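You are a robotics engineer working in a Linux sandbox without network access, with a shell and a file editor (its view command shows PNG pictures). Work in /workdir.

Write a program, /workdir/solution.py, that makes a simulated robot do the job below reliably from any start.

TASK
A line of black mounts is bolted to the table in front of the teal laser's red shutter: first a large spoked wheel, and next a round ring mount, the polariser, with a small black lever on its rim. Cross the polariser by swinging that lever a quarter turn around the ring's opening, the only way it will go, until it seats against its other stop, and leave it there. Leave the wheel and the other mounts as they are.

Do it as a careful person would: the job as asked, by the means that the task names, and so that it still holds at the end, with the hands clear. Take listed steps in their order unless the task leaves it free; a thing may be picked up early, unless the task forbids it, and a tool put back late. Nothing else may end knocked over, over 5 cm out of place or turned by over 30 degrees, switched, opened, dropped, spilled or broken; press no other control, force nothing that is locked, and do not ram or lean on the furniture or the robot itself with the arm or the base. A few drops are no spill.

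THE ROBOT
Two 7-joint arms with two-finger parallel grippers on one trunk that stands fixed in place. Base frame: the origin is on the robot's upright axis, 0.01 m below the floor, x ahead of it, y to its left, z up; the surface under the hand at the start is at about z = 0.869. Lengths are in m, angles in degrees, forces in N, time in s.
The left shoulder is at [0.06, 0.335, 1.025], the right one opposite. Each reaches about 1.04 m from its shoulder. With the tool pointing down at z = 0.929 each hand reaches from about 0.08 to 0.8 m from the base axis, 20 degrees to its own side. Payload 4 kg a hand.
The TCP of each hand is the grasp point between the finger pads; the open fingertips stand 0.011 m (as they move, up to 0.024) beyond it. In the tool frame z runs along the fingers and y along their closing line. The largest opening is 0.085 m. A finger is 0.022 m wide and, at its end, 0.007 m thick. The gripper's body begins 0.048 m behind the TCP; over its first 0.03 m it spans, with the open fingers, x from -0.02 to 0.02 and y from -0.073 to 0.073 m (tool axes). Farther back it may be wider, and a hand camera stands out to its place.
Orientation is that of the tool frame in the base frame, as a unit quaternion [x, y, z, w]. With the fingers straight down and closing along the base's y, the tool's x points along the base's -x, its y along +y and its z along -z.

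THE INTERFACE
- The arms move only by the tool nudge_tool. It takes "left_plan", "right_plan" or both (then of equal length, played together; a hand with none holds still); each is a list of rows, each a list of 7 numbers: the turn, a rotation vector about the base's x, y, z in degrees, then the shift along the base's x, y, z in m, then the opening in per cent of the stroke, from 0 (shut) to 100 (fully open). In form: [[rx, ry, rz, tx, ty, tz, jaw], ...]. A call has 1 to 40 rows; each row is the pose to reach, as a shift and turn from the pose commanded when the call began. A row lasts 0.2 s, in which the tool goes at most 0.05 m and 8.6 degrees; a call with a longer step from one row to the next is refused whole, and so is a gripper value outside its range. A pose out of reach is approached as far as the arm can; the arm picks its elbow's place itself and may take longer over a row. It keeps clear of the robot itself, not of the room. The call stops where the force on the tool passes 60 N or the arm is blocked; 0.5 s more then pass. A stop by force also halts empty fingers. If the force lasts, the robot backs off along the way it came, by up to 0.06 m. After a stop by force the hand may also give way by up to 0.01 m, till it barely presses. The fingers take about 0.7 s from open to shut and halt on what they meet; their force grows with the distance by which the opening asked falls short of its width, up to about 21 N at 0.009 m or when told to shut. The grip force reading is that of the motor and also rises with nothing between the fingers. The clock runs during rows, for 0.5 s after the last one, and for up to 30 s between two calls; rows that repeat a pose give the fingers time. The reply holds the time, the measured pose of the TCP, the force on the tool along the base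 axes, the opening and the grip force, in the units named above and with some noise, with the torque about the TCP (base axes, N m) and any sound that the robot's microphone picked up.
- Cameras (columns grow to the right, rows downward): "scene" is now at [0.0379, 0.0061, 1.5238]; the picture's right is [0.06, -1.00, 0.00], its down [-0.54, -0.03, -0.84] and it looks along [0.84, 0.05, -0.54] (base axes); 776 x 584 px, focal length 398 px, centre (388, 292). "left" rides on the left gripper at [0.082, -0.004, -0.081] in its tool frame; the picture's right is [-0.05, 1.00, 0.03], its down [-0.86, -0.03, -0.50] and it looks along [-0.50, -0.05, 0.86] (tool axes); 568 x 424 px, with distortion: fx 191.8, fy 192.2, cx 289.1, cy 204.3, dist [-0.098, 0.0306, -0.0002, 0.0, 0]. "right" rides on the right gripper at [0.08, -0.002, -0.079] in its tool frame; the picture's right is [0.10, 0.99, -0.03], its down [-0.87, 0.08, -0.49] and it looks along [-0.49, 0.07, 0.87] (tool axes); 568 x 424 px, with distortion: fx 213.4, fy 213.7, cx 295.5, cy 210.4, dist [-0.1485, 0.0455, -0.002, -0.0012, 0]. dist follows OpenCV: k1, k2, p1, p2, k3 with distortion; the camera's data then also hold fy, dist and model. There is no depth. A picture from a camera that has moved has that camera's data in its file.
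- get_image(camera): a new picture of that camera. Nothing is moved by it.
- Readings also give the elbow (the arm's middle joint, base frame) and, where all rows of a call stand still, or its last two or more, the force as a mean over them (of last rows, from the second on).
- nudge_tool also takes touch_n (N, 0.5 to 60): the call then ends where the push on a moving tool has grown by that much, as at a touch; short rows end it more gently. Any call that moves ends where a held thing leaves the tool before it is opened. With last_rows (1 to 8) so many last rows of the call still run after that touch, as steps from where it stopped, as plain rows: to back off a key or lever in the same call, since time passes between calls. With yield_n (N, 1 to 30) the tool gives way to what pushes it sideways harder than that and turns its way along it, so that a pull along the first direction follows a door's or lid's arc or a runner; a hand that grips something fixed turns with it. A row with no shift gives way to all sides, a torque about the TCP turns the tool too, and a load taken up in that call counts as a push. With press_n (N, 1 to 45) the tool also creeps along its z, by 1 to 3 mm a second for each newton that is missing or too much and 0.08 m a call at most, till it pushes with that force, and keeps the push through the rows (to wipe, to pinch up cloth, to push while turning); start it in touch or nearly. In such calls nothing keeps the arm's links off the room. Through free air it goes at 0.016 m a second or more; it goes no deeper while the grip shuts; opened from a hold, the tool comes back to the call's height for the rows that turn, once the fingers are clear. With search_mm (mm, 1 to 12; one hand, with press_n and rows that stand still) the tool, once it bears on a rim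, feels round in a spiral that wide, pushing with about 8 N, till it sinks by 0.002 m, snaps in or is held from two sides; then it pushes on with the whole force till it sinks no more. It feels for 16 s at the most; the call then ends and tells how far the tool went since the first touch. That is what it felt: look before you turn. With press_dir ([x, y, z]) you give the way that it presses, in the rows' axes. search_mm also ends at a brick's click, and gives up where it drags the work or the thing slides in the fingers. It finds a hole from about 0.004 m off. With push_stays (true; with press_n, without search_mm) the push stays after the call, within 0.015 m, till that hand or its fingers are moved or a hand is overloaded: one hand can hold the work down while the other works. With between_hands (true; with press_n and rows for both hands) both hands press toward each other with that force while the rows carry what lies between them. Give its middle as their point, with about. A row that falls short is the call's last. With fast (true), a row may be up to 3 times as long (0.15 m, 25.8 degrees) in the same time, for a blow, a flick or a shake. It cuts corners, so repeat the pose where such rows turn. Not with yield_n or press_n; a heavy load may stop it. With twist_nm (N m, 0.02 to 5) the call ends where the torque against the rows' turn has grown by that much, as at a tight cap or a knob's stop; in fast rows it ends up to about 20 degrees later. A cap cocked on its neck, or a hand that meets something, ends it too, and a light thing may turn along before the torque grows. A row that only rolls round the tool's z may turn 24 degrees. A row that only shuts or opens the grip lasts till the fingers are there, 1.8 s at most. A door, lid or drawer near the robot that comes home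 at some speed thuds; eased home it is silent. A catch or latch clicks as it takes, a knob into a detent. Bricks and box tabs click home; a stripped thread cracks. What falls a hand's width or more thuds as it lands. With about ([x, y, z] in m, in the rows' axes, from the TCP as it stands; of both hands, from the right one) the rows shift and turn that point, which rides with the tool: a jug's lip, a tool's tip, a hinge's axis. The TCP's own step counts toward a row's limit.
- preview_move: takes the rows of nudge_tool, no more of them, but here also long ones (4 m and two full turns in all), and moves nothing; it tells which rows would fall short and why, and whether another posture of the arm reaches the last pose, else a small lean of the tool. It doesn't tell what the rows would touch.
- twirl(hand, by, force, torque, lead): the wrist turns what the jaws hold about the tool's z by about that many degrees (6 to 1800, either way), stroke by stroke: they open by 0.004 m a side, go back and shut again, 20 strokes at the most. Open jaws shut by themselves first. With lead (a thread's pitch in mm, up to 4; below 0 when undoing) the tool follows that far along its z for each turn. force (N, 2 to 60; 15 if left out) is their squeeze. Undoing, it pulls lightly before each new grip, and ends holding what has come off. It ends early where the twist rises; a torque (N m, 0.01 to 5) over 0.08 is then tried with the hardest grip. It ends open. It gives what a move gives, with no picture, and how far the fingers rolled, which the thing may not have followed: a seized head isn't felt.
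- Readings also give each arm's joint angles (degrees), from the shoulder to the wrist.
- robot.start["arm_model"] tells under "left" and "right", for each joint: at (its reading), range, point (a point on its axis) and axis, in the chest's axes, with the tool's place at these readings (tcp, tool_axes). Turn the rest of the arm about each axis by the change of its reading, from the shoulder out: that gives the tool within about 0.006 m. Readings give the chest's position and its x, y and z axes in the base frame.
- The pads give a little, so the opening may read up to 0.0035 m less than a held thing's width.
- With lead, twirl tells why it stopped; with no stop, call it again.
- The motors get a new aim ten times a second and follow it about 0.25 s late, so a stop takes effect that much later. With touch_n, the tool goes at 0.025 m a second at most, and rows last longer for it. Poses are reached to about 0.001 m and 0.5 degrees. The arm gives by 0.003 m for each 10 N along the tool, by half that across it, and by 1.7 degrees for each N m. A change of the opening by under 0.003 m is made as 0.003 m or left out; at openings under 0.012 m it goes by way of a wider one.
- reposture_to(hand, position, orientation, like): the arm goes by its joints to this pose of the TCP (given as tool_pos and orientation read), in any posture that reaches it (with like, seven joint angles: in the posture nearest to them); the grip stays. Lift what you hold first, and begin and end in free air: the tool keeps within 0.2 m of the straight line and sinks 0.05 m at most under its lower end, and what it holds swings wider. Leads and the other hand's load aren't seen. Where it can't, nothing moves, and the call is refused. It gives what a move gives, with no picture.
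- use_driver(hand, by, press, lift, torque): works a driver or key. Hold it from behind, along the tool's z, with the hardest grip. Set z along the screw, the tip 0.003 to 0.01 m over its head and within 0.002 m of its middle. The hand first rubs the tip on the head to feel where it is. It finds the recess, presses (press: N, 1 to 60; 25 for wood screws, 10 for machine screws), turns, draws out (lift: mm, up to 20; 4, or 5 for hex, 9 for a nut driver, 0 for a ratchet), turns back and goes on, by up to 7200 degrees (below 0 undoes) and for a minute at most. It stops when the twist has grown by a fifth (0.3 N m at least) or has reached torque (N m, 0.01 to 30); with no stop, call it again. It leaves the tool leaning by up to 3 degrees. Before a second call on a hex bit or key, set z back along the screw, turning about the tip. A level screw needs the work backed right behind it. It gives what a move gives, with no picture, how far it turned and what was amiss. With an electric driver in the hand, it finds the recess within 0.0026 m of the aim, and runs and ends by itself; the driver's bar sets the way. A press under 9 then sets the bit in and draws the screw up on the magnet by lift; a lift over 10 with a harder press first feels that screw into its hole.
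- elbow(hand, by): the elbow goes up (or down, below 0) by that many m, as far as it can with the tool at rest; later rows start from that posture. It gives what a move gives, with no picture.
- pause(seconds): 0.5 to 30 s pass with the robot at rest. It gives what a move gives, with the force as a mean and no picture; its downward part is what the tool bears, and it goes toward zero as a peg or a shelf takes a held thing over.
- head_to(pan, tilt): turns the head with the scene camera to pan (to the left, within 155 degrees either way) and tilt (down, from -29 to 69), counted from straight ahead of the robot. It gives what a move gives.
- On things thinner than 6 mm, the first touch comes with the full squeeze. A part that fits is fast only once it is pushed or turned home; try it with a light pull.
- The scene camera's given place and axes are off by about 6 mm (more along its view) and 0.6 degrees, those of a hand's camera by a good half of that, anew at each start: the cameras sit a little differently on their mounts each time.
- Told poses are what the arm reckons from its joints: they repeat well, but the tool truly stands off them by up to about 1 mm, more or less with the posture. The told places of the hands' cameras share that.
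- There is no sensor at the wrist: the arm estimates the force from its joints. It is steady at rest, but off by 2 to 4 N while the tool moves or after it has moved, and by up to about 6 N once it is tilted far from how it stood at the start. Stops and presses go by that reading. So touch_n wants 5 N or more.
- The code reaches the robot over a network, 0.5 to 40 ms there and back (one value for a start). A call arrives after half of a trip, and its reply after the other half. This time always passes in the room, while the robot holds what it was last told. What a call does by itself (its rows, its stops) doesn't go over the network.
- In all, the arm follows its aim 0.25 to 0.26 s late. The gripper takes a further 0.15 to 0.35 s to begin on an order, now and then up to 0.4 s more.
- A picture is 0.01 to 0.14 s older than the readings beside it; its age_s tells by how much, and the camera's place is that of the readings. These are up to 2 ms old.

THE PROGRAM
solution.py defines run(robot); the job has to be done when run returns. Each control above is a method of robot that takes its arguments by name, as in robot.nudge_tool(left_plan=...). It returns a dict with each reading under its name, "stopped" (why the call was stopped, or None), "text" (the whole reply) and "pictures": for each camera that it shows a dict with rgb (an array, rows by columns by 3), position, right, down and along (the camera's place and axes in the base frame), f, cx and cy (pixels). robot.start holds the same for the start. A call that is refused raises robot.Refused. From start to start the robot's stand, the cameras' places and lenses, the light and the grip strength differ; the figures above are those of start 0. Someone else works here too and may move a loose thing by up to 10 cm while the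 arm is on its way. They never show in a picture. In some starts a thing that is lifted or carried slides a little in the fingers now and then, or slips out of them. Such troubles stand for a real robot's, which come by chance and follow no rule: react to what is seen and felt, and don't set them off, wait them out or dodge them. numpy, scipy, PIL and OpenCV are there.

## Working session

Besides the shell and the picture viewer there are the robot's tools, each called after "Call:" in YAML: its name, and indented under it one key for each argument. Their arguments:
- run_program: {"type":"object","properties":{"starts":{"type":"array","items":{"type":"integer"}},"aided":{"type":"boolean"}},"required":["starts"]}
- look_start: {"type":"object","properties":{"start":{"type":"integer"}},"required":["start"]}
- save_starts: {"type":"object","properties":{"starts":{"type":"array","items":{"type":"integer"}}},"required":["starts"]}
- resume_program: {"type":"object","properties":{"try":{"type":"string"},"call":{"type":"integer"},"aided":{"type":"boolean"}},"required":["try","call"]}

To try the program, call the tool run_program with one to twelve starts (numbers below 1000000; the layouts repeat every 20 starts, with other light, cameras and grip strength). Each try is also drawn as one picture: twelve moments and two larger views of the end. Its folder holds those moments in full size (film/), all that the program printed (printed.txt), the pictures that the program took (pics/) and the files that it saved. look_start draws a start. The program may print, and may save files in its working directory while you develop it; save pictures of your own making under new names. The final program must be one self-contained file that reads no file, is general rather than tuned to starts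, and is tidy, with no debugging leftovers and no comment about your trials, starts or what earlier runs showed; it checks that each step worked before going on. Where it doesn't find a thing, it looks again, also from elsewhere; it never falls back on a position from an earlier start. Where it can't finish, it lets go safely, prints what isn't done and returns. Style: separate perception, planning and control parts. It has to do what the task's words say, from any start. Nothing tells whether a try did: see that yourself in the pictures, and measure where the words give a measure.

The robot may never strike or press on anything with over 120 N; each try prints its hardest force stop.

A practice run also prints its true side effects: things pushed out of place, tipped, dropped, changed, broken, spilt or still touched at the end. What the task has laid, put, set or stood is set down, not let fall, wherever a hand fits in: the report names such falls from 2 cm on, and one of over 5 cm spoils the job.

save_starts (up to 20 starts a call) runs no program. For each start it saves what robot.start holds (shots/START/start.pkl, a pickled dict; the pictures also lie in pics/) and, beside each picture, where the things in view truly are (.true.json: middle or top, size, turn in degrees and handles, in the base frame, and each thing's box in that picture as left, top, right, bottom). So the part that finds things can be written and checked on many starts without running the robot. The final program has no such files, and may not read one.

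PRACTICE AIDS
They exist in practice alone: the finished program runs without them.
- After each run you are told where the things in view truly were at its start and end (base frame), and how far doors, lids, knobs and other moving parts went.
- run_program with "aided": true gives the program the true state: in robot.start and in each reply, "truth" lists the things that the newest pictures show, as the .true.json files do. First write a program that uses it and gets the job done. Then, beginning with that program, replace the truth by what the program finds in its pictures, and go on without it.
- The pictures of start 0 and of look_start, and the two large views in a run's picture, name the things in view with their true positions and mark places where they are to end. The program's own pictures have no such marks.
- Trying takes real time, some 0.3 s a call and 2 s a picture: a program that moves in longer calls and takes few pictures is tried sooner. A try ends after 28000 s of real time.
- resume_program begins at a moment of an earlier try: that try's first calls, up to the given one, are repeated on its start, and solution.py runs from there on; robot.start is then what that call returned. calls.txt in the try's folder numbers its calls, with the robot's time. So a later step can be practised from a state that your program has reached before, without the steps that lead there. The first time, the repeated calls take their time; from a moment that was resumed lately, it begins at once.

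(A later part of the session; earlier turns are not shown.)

Call:
run_program:
  starts: [31410,31411,31412,31413,31414,31415,31416,31417,31418,31419]

```text
start 31410: the program ran to its end; ended at 89 s after 54 calls; force stops 0; side effects: none; picture: runs/031_start31410/film.png
truly, at the start (base frame, m): polariser lever middle [0.888, 0.075, 0.943], turned to 0.0 degrees (shut 0.0, open 90.0); beam viewing card middle [0.637, -0.16, 0.841], turned -111.0 degrees; long steel post middle [0.628, 0.199, 0.89], turned -52.0 degrees; laser safety glasses middle [0.632, 0.417, 0.864], turned -69.0 degrees; hex key middle [0.71, -0.166, 0.843], turned 0.0 degrees; post holder thumbscrew middle [0.732, -0.014, 0.888], turned to 0.0 degrees (shut 0.0, open 360.0); short steel post middle [0.706, 0.195, 0.878], turned -40.0 degrees; power meter middle [0.741, -0.352, 0.881], turned -84.0 degrees; cap screw middle [0.642, -0.437, 0.845], turned -74.0 degrees
truly, at the end (base frame, m): polariser lever middle [0.879, 0.074, 0.935], turned to 90.0 degrees (shut 0.0, open 90.0); post holder thumbscrew middle [0.732, -0.014, 0.888], turned to 0.0 degrees (shut 0.0, open 360.0); blue glass filter middle [0.771, 0.069, 0.87], turned -42.0 degrees; red glass filter middle [0.747, 0.091, 0.87], turned -42.0 degrees; grey glass filter middle [0.722, 0.113, 0.87], turned -42.0 degrees; filter rack middle [0.743, 0.095, 0.853], turned -42.0 degrees; hex key middle [0.71, -0.166, 0.843], turned 0.0 degrees; filter wheel middle [0.871, 0.242, 0.961], turned to 0.0 degrees (shut 0.0, open 270.0); beam viewing card middle [0.637, -0.16, 0.841], turned -111.0 degrees; short steel post middle [0.706, 0.195, 0.878], turned -40.0 degrees; long steel post middle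 [0.628, 0.199, 0.89], turned -52.0 degrees; laser safety glasses middle [0.632, 0.417, 0.864], turned -69.0 degrees; lint-free wipe middle [1.034, 0.12, 0.841], its own corners [[0.933, 0.147, 0.841], [0.933, 0.147, 0.842], [1.117, 0.182, 0.842], [1.117, 0.182, 0.841]], 52% lying open; power meter middle [0.741, -0.352, 0.881], turned -84.0 degrees; sensor lead middle [0.887, -0.371, 0.871]; screw dish middle [1.127, -0.15, 0.861], turned -93.0 degrees
truly, parts that move: polariser lever turns from 0 (shut) to 90 (open) degrees: 0 at the start, 0 to 90 on the way, 90 at the end; post holder thumbscrew turns from 0 (shut) to 360 (open) degrees: 0 at the start, 0 to 0 on the way, 0 at the end; flip beam block turns from 0 (shut) to 90 (open) degrees: 90 at the start, 90 to 90 on the way, 90 at the end; meter on key slides from 0 (shut) to 1 (open) mm: -0 at the start, -0 to -0 on the way, -0 at the end; meter zero key slides from 0 (shut) to 1 (open) mm: -0 at the start, -0 to -0 on the way, -0 at the end; filter wheel turns from 0 (shut) to 270 (open) degrees: 0 at the start, 0 to 0 on the way, 0 at the end; beam shutter turns from 0 (shut) to 70 (open) degrees: -0 at the start, -0 to -0 on the way, -0 at the end
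The polariser is crossed: its lever is on the stop, seen at 91 degrees.

start 31411: the program ran to its end; ended at 93 s after 55 calls; force stops 0; side effects: none; picture: runs/031_start31411/film.png
truly, at the start (base frame, m): polariser lever middle [0.849, 0.138, 0.956], turned to 0.0 degrees (shut 0.0, open 90.0); long steel post middle [0.537, 0.338, 0.902], turned -71.0 degrees; beam viewing card middle [0.569, 0.044, 0.852], turned -65.0 degrees; meter on key middle [0.587, -0.31, 0.904], slid to -0.0 (shut 0.0, open 0.001); power meter middle [0.637, -0.268, 0.892], turned -93.0 degrees; meter zero key middle [0.587, -0.31, 0.873], slid to -0.0 (shut 0.0, open 0.001); cap screw middle [0.513, -0.348, 0.856], turned -33.0 degrees
truly, at the end (base frame, m): polariser lever middle [0.84, 0.139, 0.947], turned to 90.0 degrees (shut 0.0, open 90.0); post holder thumbscrew middle [0.679, 0.073, 0.899], turned to 0.0 degrees (shut 0.0, open 360.0); blue glass filter middle [0.67, 0.143, 0.881], turned -133.0 degrees; red glass filter middle [0.693, 0.168, 0.881], turned -133.0 degrees; grey glass filter middle [0.716, 0.192, 0.881], turned -133.0 degrees; filter rack middle [0.697, 0.172, 0.864], turned -133.0 degrees; hex key middle [0.686, -0.082, 0.854], turned -44.0 degrees; flip beam block middle [0.905, -0.133, 0.929], turned to 90.0 degrees (shut 0.0, open 90.0); beam viewing card middle [0.569, 0.044, 0.852], turned -65.0 degrees; filter wheel middle [0.858, 0.308, 0.973], turned to 0.0 degrees (shut 0.0, open 270.0); long steel post middle [0.537, 0.338, 0.902], turned -71.0 degrees; lint-free wipe middle [1.002, 0.162, 0.852], its own corners [[0.906, 0.204, 0.852], [0.906, 0.204, 0.853], [1.096, 0.21, 0.853], [1.096, 0.21, 0.852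]], 52% lying open; short steel post middle [0.668, 0.355, 0.89], turned -97.0 degrees; power meter middle [0.637, -0.268, 0.892], turned -93.0 degrees; laser safety glasses middle [0.635, 0.501, 0.875], turned -118.0 degrees; screw dish middle [1.043, -0.116, 0.872], turned -148.0 degrees
truly, parts that move: polariser lever turns from 0 (shut) to 90 (open) degrees: 0 at the start, 0 to 90 on the way, 90 at the end; meter on key slides from 0 (shut) to 1 (open) mm: -0 at the start, -0 to -0 on the way, -0 at the end; meter zero key slides from 0 (shut) to 1 (open) mm: -0 at the start, -0 to -0 on the way, -0 at the end; flip beam block turns from 0 (shut) to 90 (open) degrees: 90 at the start, 90 to 90 on the way, 90 at the end; post holder thumbscrew turns from 0 (shut) to 360 (open) degrees: 0 at the start, 0 to 0 on the way, 0 at the end; filter wheel turns from 0 (shut) to 270 (open) degrees: 0 at the start, 0 to 0 on the way, 0 at the end; beam shutter turns from 0 (shut) to 70 (open) degrees: -0 at the start, -0 to -0 on the way, -0 at the end; laser power knob turns from 0 (shut) to 270 (open) degrees: 135 at the start, 135 to 135 on the way, 135 at the end
The polariser is crossed: its lever is on the stop, seen at 92 degrees.

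start 31412: the program ran to its end; ended at 94 s after 57 calls; force stops 0; side effects: none; picture: runs/031_start31412/film.png
truly, at the start (base frame, m): polariser lever middle [0.929, 0.048, 0.978], turned to 0.0 degrees (shut 0.0, open 90.0); beam viewing card middle [0.614, -0.142, 0.873], turned -45.0 degrees; post holder thumbscrew middle [0.767, -0.04, 0.921], turned to 0.0 degrees (shut 0.0, open 360.0); blue glass filter middle [0.686, 0.084, 0.903], turned -126.0 degrees; hex key middle [0.742, -0.257, 0.875], turned 22.0 degrees; red glass filter middle [0.705, 0.111, 0.903], turned -126.0 degrees
truly, at the end (base frame, m): polariser lever middle [0.92, 0.047, 0.969], turned to 90.0 degrees (shut 0.0, open 90.0); post holder thumbscrew middle [0.767, -0.04, 0.921], turned to 0.0 degrees (shut 0.0, open 360.0); flip beam block middle [1.021, -0.217, 0.951], turned to 90.0 degrees (shut 0.0, open 90.0); blue glass filter middle [0.686, 0.084, 0.903], turned -126.0 degrees; red glass filter middle [0.705, 0.111, 0.903], turned -126.0 degrees; filter wheel middle [0.916, 0.22, 0.996], turned to 0.0 degrees (shut 0.0, open 270.0); grey glass filter middle [0.725, 0.139, 0.903], turned -126.0 degrees; filter rack middle [0.709, 0.116, 0.885], turned -126.0 degrees; hex key middle [0.742, -0.257, 0.875], turned 22.0 degrees; beam viewing card middle [0.614, -0.142, 0.873], turned -45.0 degrees; lint-free wipe middle [1.08, 0.092, 0.873], its own corners [[0.978, 0.122, 0.873], [0.978, 0.122, 0.874], [1.168, 0.153, 0.874], [1.168, 0.153, 0.873]], 52% lying open; long steel post middle [0.682, 0.215, 0.923], turned -45.0 degrees; screw dish middle [1.144, -0.113, 0.893], turned -142.0 degrees; short steel post middle [0.731, 0.26, 0.911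], turned -72.0 degrees; power meter middle [0.769, -0.387, 0.914], turned -86.0 degrees; laser safety glasses middle [0.65, 0.402, 0.897], turned -86.0 degrees
truly, parts that move: polariser lever turns from 0 (shut) to 90 (open) degrees: 0 at the start, 0 to 90 on the way, 90 at the end; post holder thumbscrew turns from 0 (shut) to 360 (open) degrees: 0 at the start, 0 to 0 on the way, 0 at the end; meter on key slides from 0 (shut) to 1 (open) mm: -0 at the start, -0 to -0 on the way, -0 at the end; meter zero key slides from 0 (shut) to 1 (open) mm: -0 at the start, -0 to -0 on the way, -0 at the end; flip beam block turns from 0 (shut) to 90 (open) degrees: 90 at the start, 90 to 90 on the way, 90 at the end; filter wheel turns from 0 (shut) to 270 (open) degrees: 0 at the start, 0 to 0 on the way, 0 at the end; beam shutter turns from 0 (shut) to 70 (open) degrees: -0 at the start, -0 to -0 on the way, -0 at the end; laser power knob turns from 0 (shut) to 270 (open) degrees: 135 at the start, 135 to 135 on the way, 135 at the end
The polariser is crossed: its lever is on the stop, seen at 92 degrees.

start 31413: the program ran to its end; ended at 91 s after 53 calls; force stops 0; side effects: none; picture: runs/031_start31413/film.png
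truly, at the start (base frame, m): polariser lever middle [0.915, -0.18, 1.051], turned to 0.0 degrees (shut 0.0, open 90.0); long steel post middle [0.635, 0.108, 0.991], turned -67.0 degrees; blue glass filter middle [0.607, -0.12, 0.969], turned -121.0 degrees; red glass filter middle [0.625, -0.089, 0.969], turned -121.0 degrees; grey glass filter middle [0.644, -0.058, 0.969], turned -121.0 degrees; filter rack middle [0.629, -0.084, 0.95], turned -121.0 degrees; laser safety glasses middle [0.682, 0.236, 0.963], turned -79.0 degrees; beam viewing card middle [0.638, -0.305, 0.937], turned -76.0 degrees; short steel post middle [0.718, -0.01, 0.978], turned -69.0 degrees
truly, at the end (base frame, m): polariser lever middle [0.905, -0.179, 1.041], turned to 90.0 degrees (shut 0.0, open 90.0); post holder thumbscrew middle [0.727, -0.248, 0.989], turned to 0.0 degrees (shut 0.0, open 360.0); beam viewing card middle [0.638, -0.305, 0.937], turned -76.0 degrees; flip beam block middle [0.971, -0.479, 1.021], turned to 90.0 degrees (shut 0.0, open 90.0); filter wheel middle [0.93, 0.007, 1.07], turned to 0.0 degrees (shut 0.0, open 270.0); hex key middle [0.752, -0.465, 0.939], turned -29.0 degrees; blue glass filter middle [0.607, -0.12, 0.969], turned -121.0 degrees; red glass filter middle [0.625, -0.089, 0.969], turned -121.0 degrees; grey glass filter middle [0.644, -0.058, 0.969], turned -121.0 degrees; short steel post middle [0.718, -0.01, 0.978], turned -69.0 degrees; filter rack middle [0.629, -0.084, 0.95], turned -121.0 degrees; lint-free wipe middle [1.084, -0.158, 0.937], its own corners [[0.979, -0.109, 0.937], [0.979, -0.109, 0.938], [1.188, -0.107, 0.937], [1.188, -0.106, 0.937]], 52% lying open; screw dish middle [1.104, -0.456, 0.958], turned -113.0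 degrees; power meter middle [0.672, -0.621, 0.981], turned -94.0 degrees; laser safety glasses middle [0.682, 0.236, 0.963], turned -79.0 degrees
truly, parts that move: polariser lever turns from 0 (shut) to 90 (open) degrees: 0 at the start, 0 to 90 on the way, 90 at the end; post holder thumbscrew turns from 0 (shut) to 360 (open) degrees: 0 at the start, 0 to 0 on the way, 0 at the end; filter wheel turns from 0 (shut) to 270 (open) degrees: 0 at the start, 0 to 0 on the way, 0 at the end; flip beam block turns from 0 (shut) to 90 (open) degrees: 90 at the start, 90 to 90 on the way, 90 at the end; beam shutter turns from 0 (shut) to 70 (open) degrees: -0 at the start, -0 to -0 on the way, -0 at the end; laser power knob turns from 0 (shut) to 270 (open) degrees: 135 at the start, 135 to 135 on the way, 135 at the end
The polariser is crossed: its lever is on the stop, seen at 92 degrees.

start 31414: the program ran to its end; ended at 92 s after 53 calls; force stops 0; side effects: none; picture: runs/031_start31414/film.png
truly, at the start (base frame, m): polariser lever middle [0.957, 0.008, 0.981], turned to 0.0 degrees (shut 0.0, open 90.0); long steel post middle [0.704, 0.221, 0.925], turned -128.0 degrees; laser safety glasses middle [0.7, 0.358, 0.899], turned -26.0 degrees; blue glass filter middle [0.698, 0.059, 0.904], turned -143.0 degrees; red glass filter middle [0.725, 0.079, 0.904], turned -143.0 degrees; filter rack middle [0.73, 0.083, 0.887], turned -143.0 degrees; grey glass filter middle [0.752, 0.1, 0.904], turned -143.0 degrees; short steel post middle [0.778, 0.199, 0.913], turned -89.0 degrees
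truly, at the end (base frame, m): polariser lever middle [0.948, 0.008, 0.972], turned to 90.0 degrees (shut 0.0, open 90.0); post holder thumbscrew middle [0.793, -0.081, 0.923], turned to 0.0 degrees (shut 0.0, open 360.0); beam viewing card middle [0.711, -0.116, 0.875], turned -122.0 degrees; flip beam block middle [1.051, -0.259, 0.953], turned to 90.0 degrees (shut 0.0, open 90.0); filter wheel middle [0.944, 0.183, 0.999], turned to 0.0 degrees (shut 0.0, open 270.0); red glass filter middle [0.725, 0.079, 0.904], turned -143.0 degrees; hex key middle [0.812, -0.273, 0.877], turned -14.0 degrees; grey glass filter middle [0.752, 0.1, 0.904], turned -143.0 degrees; blue glass filter middle [0.698, 0.059, 0.904], turned -143.0 degrees; filter rack middle [0.73, 0.083, 0.887], turned -143.0 degrees; short steel post middle [0.778, 0.199, 0.913], turned -89.0 degrees; lint-free wipe middle [1.11, 0.053, 0.875], its own corners [[1.006, 0.083, 0.875], [1.006, 0.083, 0.875], [1.198, 0.115, 0.875], [1.198, 0.115, 0.875]], 52% lying open; power meter middle [0.796, -0.432, 0.916], turned -86.0 degrees; long steel post middle [0.704, 0.221, 0.925], turned -128.0 degrees; laser safety glasses middle [0.7, 0.358, 0.899], turned -26.0 degrees; sensor lead middle [0.952, -0.449, 0.905]
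truly, parts that move: polariser lever turns from 0 (shut) to 90 (open) degrees: 0 at the start, 0 to 90 on the way, 90 at the end; post holder thumbscrew turns from 0 (shut) to 360 (open) degrees: 0 at the start, 0 to 0 on the way, 0 at the end; meter on key slides from 0 (shut) to 1 (open) mm: -0 at the start, -0 to -0 on the way, -0 at the end; meter zero key slides from 0 (shut) to 1 (open) mm: -0 at the start, -0 to -0 on the way, -0 at the end; flip beam block turns from 0 (shut) to 90 (open) degrees: 90 at the start, 90 to 90 on the way, 90 at the end; filter wheel turns from 0 (shut) to 270 (open) degrees: 0 at the start, 0 to 0 on the way, 0 at the end; beam shutter turns from 0 (shut) to 70 (open) degrees: -0 at the start, -0 to -0 on the way, -0 at the end; laser power knob turns from 0 (shut) to 270 (open) degrees: 135 at the start, 135 to 135 on the way, 135 at the end
The polariser is crossed: its lever is on the stop, seen at 92 degrees.

start 31415: the program ran to its end; ended at 91 s after 52 calls; force stops 0; side effects: none; picture: runs/031_start31415/film.png
truly, at the start (base frame, m): polariser lever middle [0.881, 0.035, 1.046], turned to 0.0 degrees (shut 0.0, open 90.0); beam viewing card middle [0.536, -0.183, 0.934], turned -85.0 degrees; short steel post middle [0.567, 0.184, 0.974], turned -88.0 degrees; long steel post middle [0.603, 0.286, 0.987], turned -73.0 degrees; post holder thumbscrew middle [0.709, -0.061, 0.985], turned to 0.0 degrees (shut 0.0, open 360.0); laser safety glasses middle [0.604, 0.407, 0.959], turned -86.0 degrees
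truly, at the end (base frame, m): polariser lever middle [0.871, 0.034, 1.036], turned to 90.0 degrees (shut 0.0, open 90.0); post holder thumbscrew middle [0.709, -0.061, 0.985], turned to 0.0 degrees (shut 0.0, open 360.0); blue glass filter middle [0.721, 0.016, 0.965], turned -69.0 degrees; red glass filter middle [0.708, 0.05, 0.965], turned -69.0 degrees; grey glass filter middle [0.695, 0.083, 0.965], turned -69.0 degrees; filter rack middle [0.706, 0.055, 0.947], turned -69.0 degrees; flip beam block middle [0.982, -0.247, 1.017], turned to 90.0 degrees (shut 0.0, open 90.0); filter wheel middle [0.865, 0.219, 1.065], turned to 0.0 degrees (shut 0.0, open 270.0); laser safety glasses middle [0.604, 0.407, 0.959], turned -86.0 degrees; hex key middle [0.652, -0.297, 0.936], turned 8.0 degrees; beam viewing card middle [0.536, -0.183, 0.934], turned -85.0 degrees; long steel post middle [0.603, 0.286, 0.987], turned -73.0 degrees; lint-free wipe middle [1.042, 0.083, 0.934], its own corners [[0.932, 0.115, 0.933], [0.932, 0.114, 0.934], [1.135, 0.15, 0.934], [1.135, 0.15, 0.933]], 52% lying open; screw dish middle [1.088, -0.169, 0.955], turned -60.0 degrees; short steel post middle [0.567, 0.184, 0.974], turned -88.0 degrees; power meter middle [0.714, -0.432, 0.977], turned -85.0 degrees
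truly, parts that move: polariser lever turns from 0 (shut) to 90 (open) degrees: 0 at the start, 0 to 90 on the way, 90 at the end; post holder thumbscrew turns from 0 (shut) to 360 (open) degrees: 0 at the start, 0 to 0 on the way, 0 at the end; meter on key slides from 0 (shut) to 2 (open) mm: -0 at the start, -0 to -0 on the way, -0 at the end; meter zero key slides from 0 (shut) to 2 (open) mm: -0 at the start, -0 to -0 on the way, -0 at the end; flip beam block turns from 0 (shut) to 90 (open) degrees: 90 at the start, 90 to 90 on the way, 90 at the end; filter wheel turns from 0 (shut) to 270 (open) degrees: 0 at the start, 0 to 0 on the way, 0 at the end; beam shutter turns from 0 (shut) to 70 (open) degrees: -0 at the start, -0 to -0 on the way, -0 at the end
The polariser is crossed: its lever is on the stop, seen at 90 degrees.

start 31416: the program ran to its end; ended at 91 s after 55 calls; force stops 0; side effects: none; picture: runs/031_start31416/film.png
truly, at the start (base frame, m): polariser lever middle [0.908, 0.028, 0.947], turned to 0.0 degrees (shut 0.0, open 90.0); beam viewing card middle [0.579, -0.153, 0.845], turned -66.0 degrees; blue glass filter middle [0.645, 0.06, 0.874], turned -99.0 degrees; post holder thumbscrew middle [0.737, -0.027, 0.891], turned to 0.0 degrees (shut 0.0, open 360.0); red glass filter middle [0.65, 0.092, 0.874], turned -99.0 degrees; hex key middle [0.725, -0.186, 0.847], turned -53.0 degrees; meter on key middle [0.627, -0.397, 0.896], slid to -0.0 (shut 0.0, open 0.001); filter rack middle [0.651, 0.098, 0.857], turned -99.0 degrees; power meter middle [0.678, -0.358, 0.884], turned -96.0 degrees; grey glass filter middle [0.656, 0.125, 0.874], turned -99.0 degrees; meter zero key middle [0.627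, -0.397, 0.866], slid to -0.0 (shut 0.0, open 0.001); cap screw middle [0.567, -0.418, 0.849], turned -48.0 degrees; cap screw middle [0.573, -0.452, 0.849], turned 14.0 degrees; long steel post middle [0.665, 0.231, 0.894], turned -119.0 degrees
truly, at the end (base frame, m): polariser lever middle [0.899, 0.029, 0.938], turned to 90.0 degrees (shut 0.0, open 90.0); post holder thumbscrew middle [0.737, -0.027, 0.891], turned to 0.0 degrees (shut 0.0, open 360.0); flip beam block middle [0.948, -0.24, 0.92], turned to 90.0 degrees (shut 0.0, open 90.0); blue glass filter middle [0.645, 0.06, 0.874], turned -99.0 degrees; hex key middle [0.725, -0.186, 0.847], turned -53.0 degrees; red glass filter middle [0.65, 0.092, 0.874], turned -99.0 degrees; filter wheel middle [0.926, 0.195, 0.964], turned to 0.0 degrees (shut 0.0, open 270.0); grey glass filter middle [0.656, 0.125, 0.874], turned -99.0 degrees; filter rack middle [0.651, 0.098, 0.857], turned -99.0 degrees; beam viewing card middle [0.579, -0.153, 0.845], turned -66.0 degrees; lint-free wipe middle [1.059, 0.043, 0.845], its own corners [[0.967, 0.09, 0.845], [0.967, 0.09, 0.846], [1.153, 0.086, 0.846], [1.153, 0.086, 0.845]], 52% lying open; long steel post middle [0.665, 0.231, 0.894], turned -119.0 degrees; power meter middle [0.678, -0.358, 0.884], turned -96.0 degrees; short steel post middle [0.746, 0.264, 0.882], turned -135.0 degrees; sensor lead middle [0.826, -0.402, 0.874]; screw dish middle [1.121, -0.192, 0.864], turned -76.0 degrees
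truly, parts that move: polariser lever turns from 0 (shut) to 90 (open) degrees: 0 at the start, 0 to 90 on the way, 90 at the end; post holder thumbscrew turns from 0 (shut) to 360 (open) degrees: 0 at the start, 0 to 0 on the way, 0 at the end; meter on key slides from 0 (shut) to 1 (open) mm: -0 at the start, -0 to -0 on the way, -0 at the end; meter zero key slides from 0 (shut) to 1 (open) mm: -0 at the start, -0 to -0 on the way, -0 at the end; flip beam block turns from 0 (shut) to 90 (open) degrees: 90 at the start, 90 to 90 on the way, 90 at the end; filter wheel turns from 0 (shut) to 270 (open) degrees: 0 at the start, 0 to 0 on the way, 0 at the end; beam shutter turns from 0 (shut) to 70 (open) degrees: -0 at the start, -0 to -0 on the way, -0 at the end; laser power knob turns from 0 (shut) to 270 (open) degrees: 135 at the start, 135 to 135 on the way, 135 at the end
The polariser is crossed: its lever is on the stop, seen at 91 degrees.

start 31417: the program ran to its end; ended at 91 s after 53 calls; force stops 0; side effects: none; picture: runs/031_start31417/film.png
truly, at the start (base frame, m): polariser lever middle [0.865, 0.073, 0.976], turned to 0.0 degrees (shut 0.0, open 90.0); beam viewing card middle [0.56, -0.131, 0.871], turned -123.0 degrees; post holder thumbscrew middle [0.701, -0.014, 0.919], turned to 0.0 degrees (shut 0.0, open 360.0); meter on key middle [0.654, -0.413, 0.923], slid to -0.0 (shut 0.0, open 0.001); hex key middle [0.727, -0.209, 0.873], turned -11.0 degrees; long steel post middle [0.59, 0.205, 0.921], turned -87.0 degrees; power meter middle [0.699, -0.364, 0.912], turned -86.0 degrees; meter zero key middle [0.654, -0.413, 0.892], slid to -0.0 (shut 0.0, open 0.001); grey glass filter middle [0.668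, 0.12, 0.9], turned -36.0 degrees; cap screw middle [0.604, -0.446, 0.874], turned -97.0 degrees; red glass filter middle [0.696, 0.1, 0.9], turned -36.0 degrees; blue glass filter middle [0.723, 0.081, 0.9], turned -36.0 degrees; filter rack middle [0.691, 0.104, 0.883], turned -36.0 degrees; short steel post middle [0.612, 0.286, 0.909], turned -101.0 degrees
truly, at the end (base frame, m): polariser lever middle [0.856, 0.072, 0.967], turned to 90.0 degrees (shut 0.0, open 90.0); post holder thumbscrew middle [0.701, -0.014, 0.919], turned to 0.0 degrees (shut 0.0, open 360.0); blue glass filter middle [0.723, 0.081, 0.9], turned -36.0 degrees; red glass filter middle [0.696, 0.1, 0.9], turned -36.0 degrees; grey glass filter middle [0.668, 0.12, 0.9], turned -36.0 degrees; filter rack middle [0.691, 0.104, 0.883], turned -36.0 degrees; flip beam block middle [0.955, -0.195, 0.949], turned to 90.0 degrees (shut 0.0, open 90.0); filter wheel middle [0.854, 0.246, 0.994], turned to 0.0 degrees (shut 0.0, open 270.0); hex key middle [0.727, -0.209, 0.873], turned -11.0 degrees; beam viewing card middle [0.56, -0.131, 0.871], turned -123.0 degrees; long steel post middle [0.59, 0.205, 0.921], turned -87.0 degrees; lint-free wipe middle [1.017, 0.115, 0.871], its own corners [[0.914, 0.146, 0.871], [0.914, 0.146, 0.871], [1.106, 0.176, 0.871], [1.106, 0.176, 0.871]], 52% lying open; laser safety glasses middle [0.607, 0.436, 0.895], turned -69.0 degrees; screw dish middle [1.059, -0.156, 0.891], turned -129.0 degrees; power meter middle [0.699, -0.364, 0.912], turned -86.0 degrees; short steel post middle [0.612, 0.286, 0.909], turned -101.0 degrees
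truly, parts that move: polariser lever turns from 0 (shut) to 90 (open) degrees: 0 at the start, 0 to 90 on the way, 90 at the end; post holder thumbscrew turns from 0 (shut) to 360 (open) degrees: 0 at the start, 0 to 0 on the way, 0 at the end; meter on key slides from 0 (shut) to 1 (open) mm: -0 at the start, -0 to -0 on the way, -0 at the end; meter zero key slides from 0 (shut) to 1 (open) mm: -0 at the start, -0 to -0 on the way, -0 at the end; flip beam block turns from 0 (shut) to 90 (open) degrees: 90 at the start, 90 to 90 on the way, 90 at the end; filter wheel turns from 0 (shut) to 270 (open) degrees: 0 at the start, 0 to 0 on the way, 0 at the end; beam shutter turns from 0 (shut) to 70 (open) degrees: -0 at the start, -0 to -0 on the way, -0 at the end
The polariser is crossed: its lever is on the stop, seen at 92 degrees.

start 31418: the program ran to its end; ended at 92 s after 53 calls; force stops 0; side effects: none; picture: runs/031_start31418/film.png
truly, at the start (base frame, m): polariser lever middle [0.921, 0.035, 1.07], turned to 0.0 degrees (shut 0.0, open 90.0); beam viewing card middle [0.607, -0.097, 0.954], turned -42.0 degrees; grey glass filter middle [0.633, 0.149, 0.987], turned -73.0 degrees; red glass filter middle [0.644, 0.114, 0.987], turned -73.0 degrees; long steel post middle [0.661, 0.287, 1.01], turned -141.0 degrees; filter rack middle [0.642, 0.12, 0.968], turned -73.0 degrees; blue glass filter middle [0.654, 0.078, 0.987], turned -73.0 degrees; hex key middle [0.668, -0.204, 0.956], turned -30.0 degrees; post holder thumbscrew middle [0.727, -0.027, 1.007], turned to 0.0 degrees (shut 0.0, open 360.0)
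truly, at the end (base frame, m): polariser lever middle [0.911, 0.036, 1.06], turned to 90.0 degrees (shut 0.0, open 90.0); post holder thumbscrew middle [0.727, -0.027, 1.007], turned to 0.0 degrees (shut 0.0, open 360.0); blue glass filter middle [0.654, 0.078, 0.987], turned -73.0 degrees; flip beam block middle [0.966, -0.272, 1.04], turned to 90.0 degrees (shut 0.0, open 90.0); red glass filter middle [0.644, 0.114, 0.987], turned -73.0 degrees; filter wheel middle [0.944, 0.225, 1.09], turned to 0.0 degrees (shut 0.0, open 270.0); beam viewing card middle [0.607, -0.097, 0.954], turned -42.0 degrees; hex key middle [0.668, -0.204, 0.956], turned -30.0 degrees; filter rack middle [0.642, 0.12, 0.968], turned -73.0 degrees; grey glass filter middle [0.633, 0.149, 0.987], turned -73.0 degrees; short steel post middle [0.767, 0.241, 0.996], turned -148.0 degrees; laser safety glasses middle [0.701, 0.453, 0.98], turned -60.0 degrees; lint-free wipe middle [1.095, 0.05, 0.954], its own corners [[0.99, 0.105, 0.954], [0.99, 0.105, 0.955], [1.202, 0.098, 0.955], [1.202, 0.098, 0.954]], 52% lying open; long steel post middle [0.661, 0.287, 1.01], turned -141.0 degrees; power meter middle [0.656, -0.404, 0.999], turned -97.0 degrees
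truly, parts that move: polariser lever turns from 0 (shut) to 90 (open) degrees: 0 at the start, 0 to 90 on the way, 90 at the end; post holder thumbscrew turns from 0 (shut) to 360 (open) degrees: 0 at the start, 0 to 0 on the way, 0 at the end; meter on key slides from 0 (shut) to 2 (open) mm: -0 at the start, -0 to -0 on the way, -0 at the end; meter zero key slides from 0 (shut) to 2 (open) mm: -0 at the start, -0 to -0 on the way, -0 at the end; flip beam block turns from 0 (shut) to 90 (open) degrees: 90 at the start, 90 to 90 on the way, 90 at the end; filter wheel turns from 0 (shut) to 270 (open) degrees: 0 at the start, 0 to 0 on the way, 0 at the end; beam shutter turns from 0 (shut) to 70 (open) degrees: -0 at the start, -0 to -0 on the way, -0 at the end; laser power knob turns from 0 (shut) to 270 (open) degrees: 135 at the start, 135 to 135 on the way, 135 at the end
The polariser is crossed: its lever is on the stop, seen at 94 degrees.

start 31419: the program ran to its end; ended at 91 s after 54 calls; force stops 0; side effects: none; picture: runs/031_start31419/film.png
truly, at the start (base frame, m): polariser lever middle [0.873, 0.074, 0.988], turned to 0.0 degrees (shut 0.0, open 90.0); short steel post middle [0.574, 0.227, 0.921], turned -32.0 degrees; long steel post middle [0.627, 0.251, 0.933], turned -86.0 degrees; beam viewing card middle [0.66, -0.11, 0.882], turned -129.0 degrees; post holder thumbscrew middle [0.709, -0.016, 0.93], turned to 0.0 degrees (shut 0.0, open 360.0); laser safety glasses middle [0.591, 0.417, 0.906], turned -30.0 degrees
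truly, at the end (base frame, m): polariser lever middle [0.864, 0.074, 0.979], turned to 90.0 degrees (shut 0.0, open 90.0); post holder thumbscrew middle [0.709, -0.016, 0.93], turned to 0.0 degrees (shut 0.0, open 360.0); blue glass filter middle [0.689, 0.099, 0.912], turned -82.0 degrees; hex key middle [0.751, -0.16, 0.884], turned -67.0 degrees; beam viewing card middle [0.66, -0.11, 0.882], turned -129.0 degrees; red glass filter middle [0.684, 0.133, 0.912], turned -82.0 degrees; flip beam block middle [0.968, -0.193, 0.961], turned to 90.0 degrees (shut 0.0, open 90.0); filter rack middle [0.684, 0.138, 0.894], turned -82.0 degrees; grey glass filter middle [0.68, 0.166, 0.912], turned -82.0 degrees; filter wheel middle [0.858, 0.249, 1.006], turned to 0.0 degrees (shut 0.0, open 270.0); lint-free wipe middle [1.025, 0.12, 0.882], its own corners [[0.921, 0.149, 0.882], [0.921, 0.149, 0.883], [1.113, 0.182, 0.883], [1.113, 0.183, 0.882]], 52% lying open; long steel post middle [0.627, 0.251, 0.933], turned -86.0 degrees; laser safety glasses middle [0.591, 0.417, 0.906], turned -30.0 degrees; short steel post middle [0.574, 0.227, 0.921], turned -32.0 degrees; power meter middle [0.714, -0.368, 0.923], turned -85.0 degrees; sensor lead middle [0.866, -0.39, 0.913]
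truly, parts that move: polariser lever turns from 0 (shut) to 90 (open) degrees: 0 at the start, 0 to 90 on the way, 90 at the end; post holder thumbscrew turns from 0 (shut) to 360 (open) degrees: 0 at the start, 0 to 0 on the way, 0 at the end; meter on key slides from 0 (shut) to 1 (open) mm: -0 at the start, -0 to -0 on the way, -0 at the end; meter zero key slides from 0 (shut) to 1 (open) mm: -0 at the start, -0 to -0 on the way, -0 at the end; flip beam block turns from 0 (shut) to 90 (open) degrees: 90 at the start, 90 to 90 on the way, 90 at the end; filter wheel turns from 0 (shut) to 270 (open) degrees: 0 at the start, 0 to 0 on the way, 0 at the end; beam shutter turns from 0 (shut) to 70 (open) degrees: -0 at the start, -0 to -0 on the way, -0 at the end; laser power knob turns from 0 (shut) to 270 (open) degrees: 135 at the start, 135 to 135 on the way, 135 at the end
The polariser is crossed: its lever is on the stop, seen at 90 degrees.
```

View /workdir/runs/030_start31405/film.png

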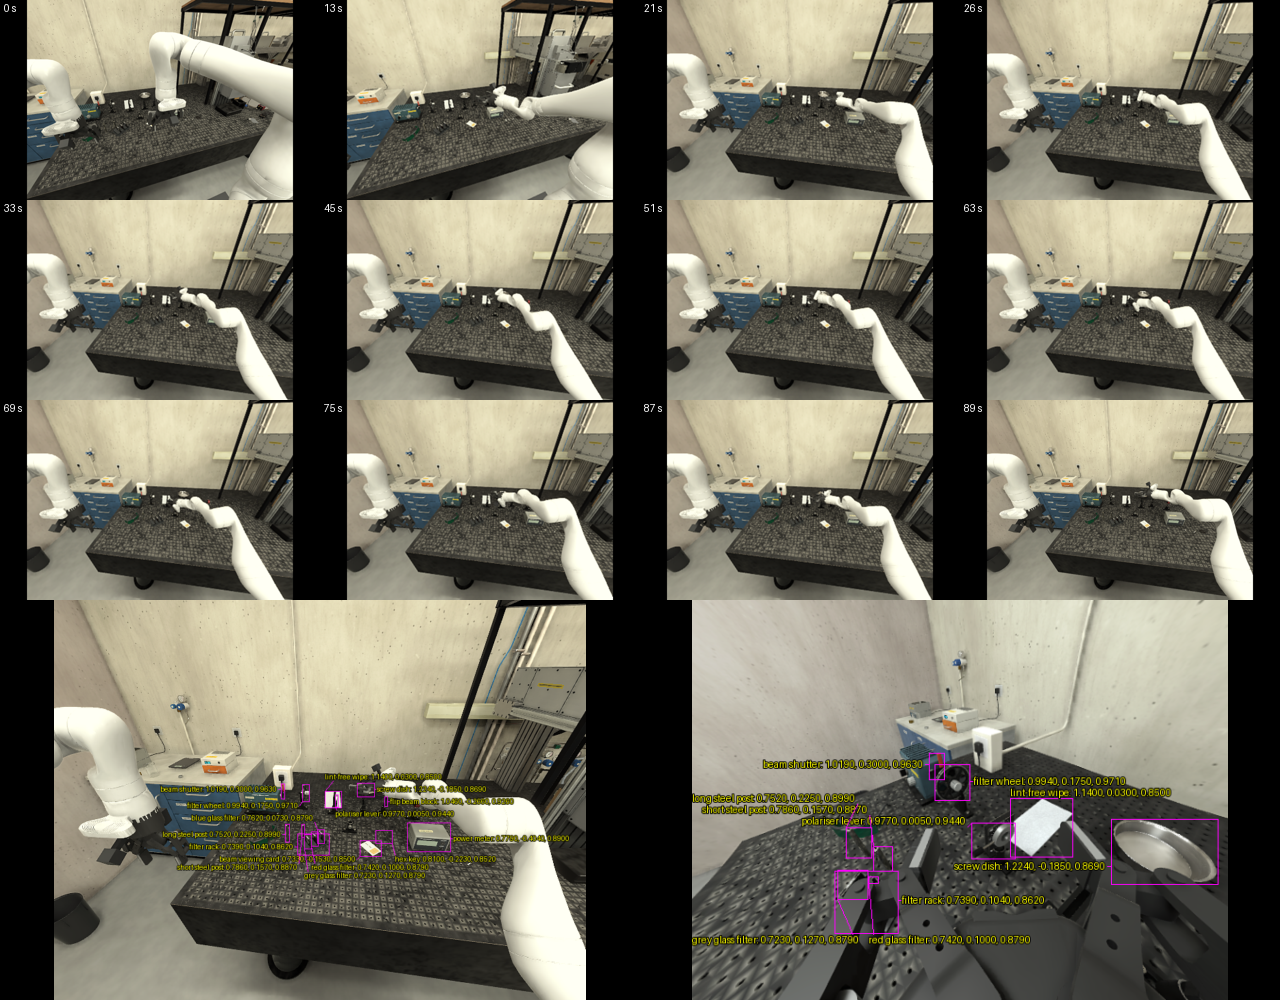

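```bash
cd /workdir && cmp solution.py runs/031_start31419/solution.py && cmp solution.py runs/030_start31400/solution.py && echo "final file = tested file" && cat runs/03[01]_*/printed.txt | sed 's/[0-9]\+/N/' | sort | uniq -c
```

```text
final file = tested file
     20 The polariser is crossed: its lever is on the stop, seen at N degrees.
```

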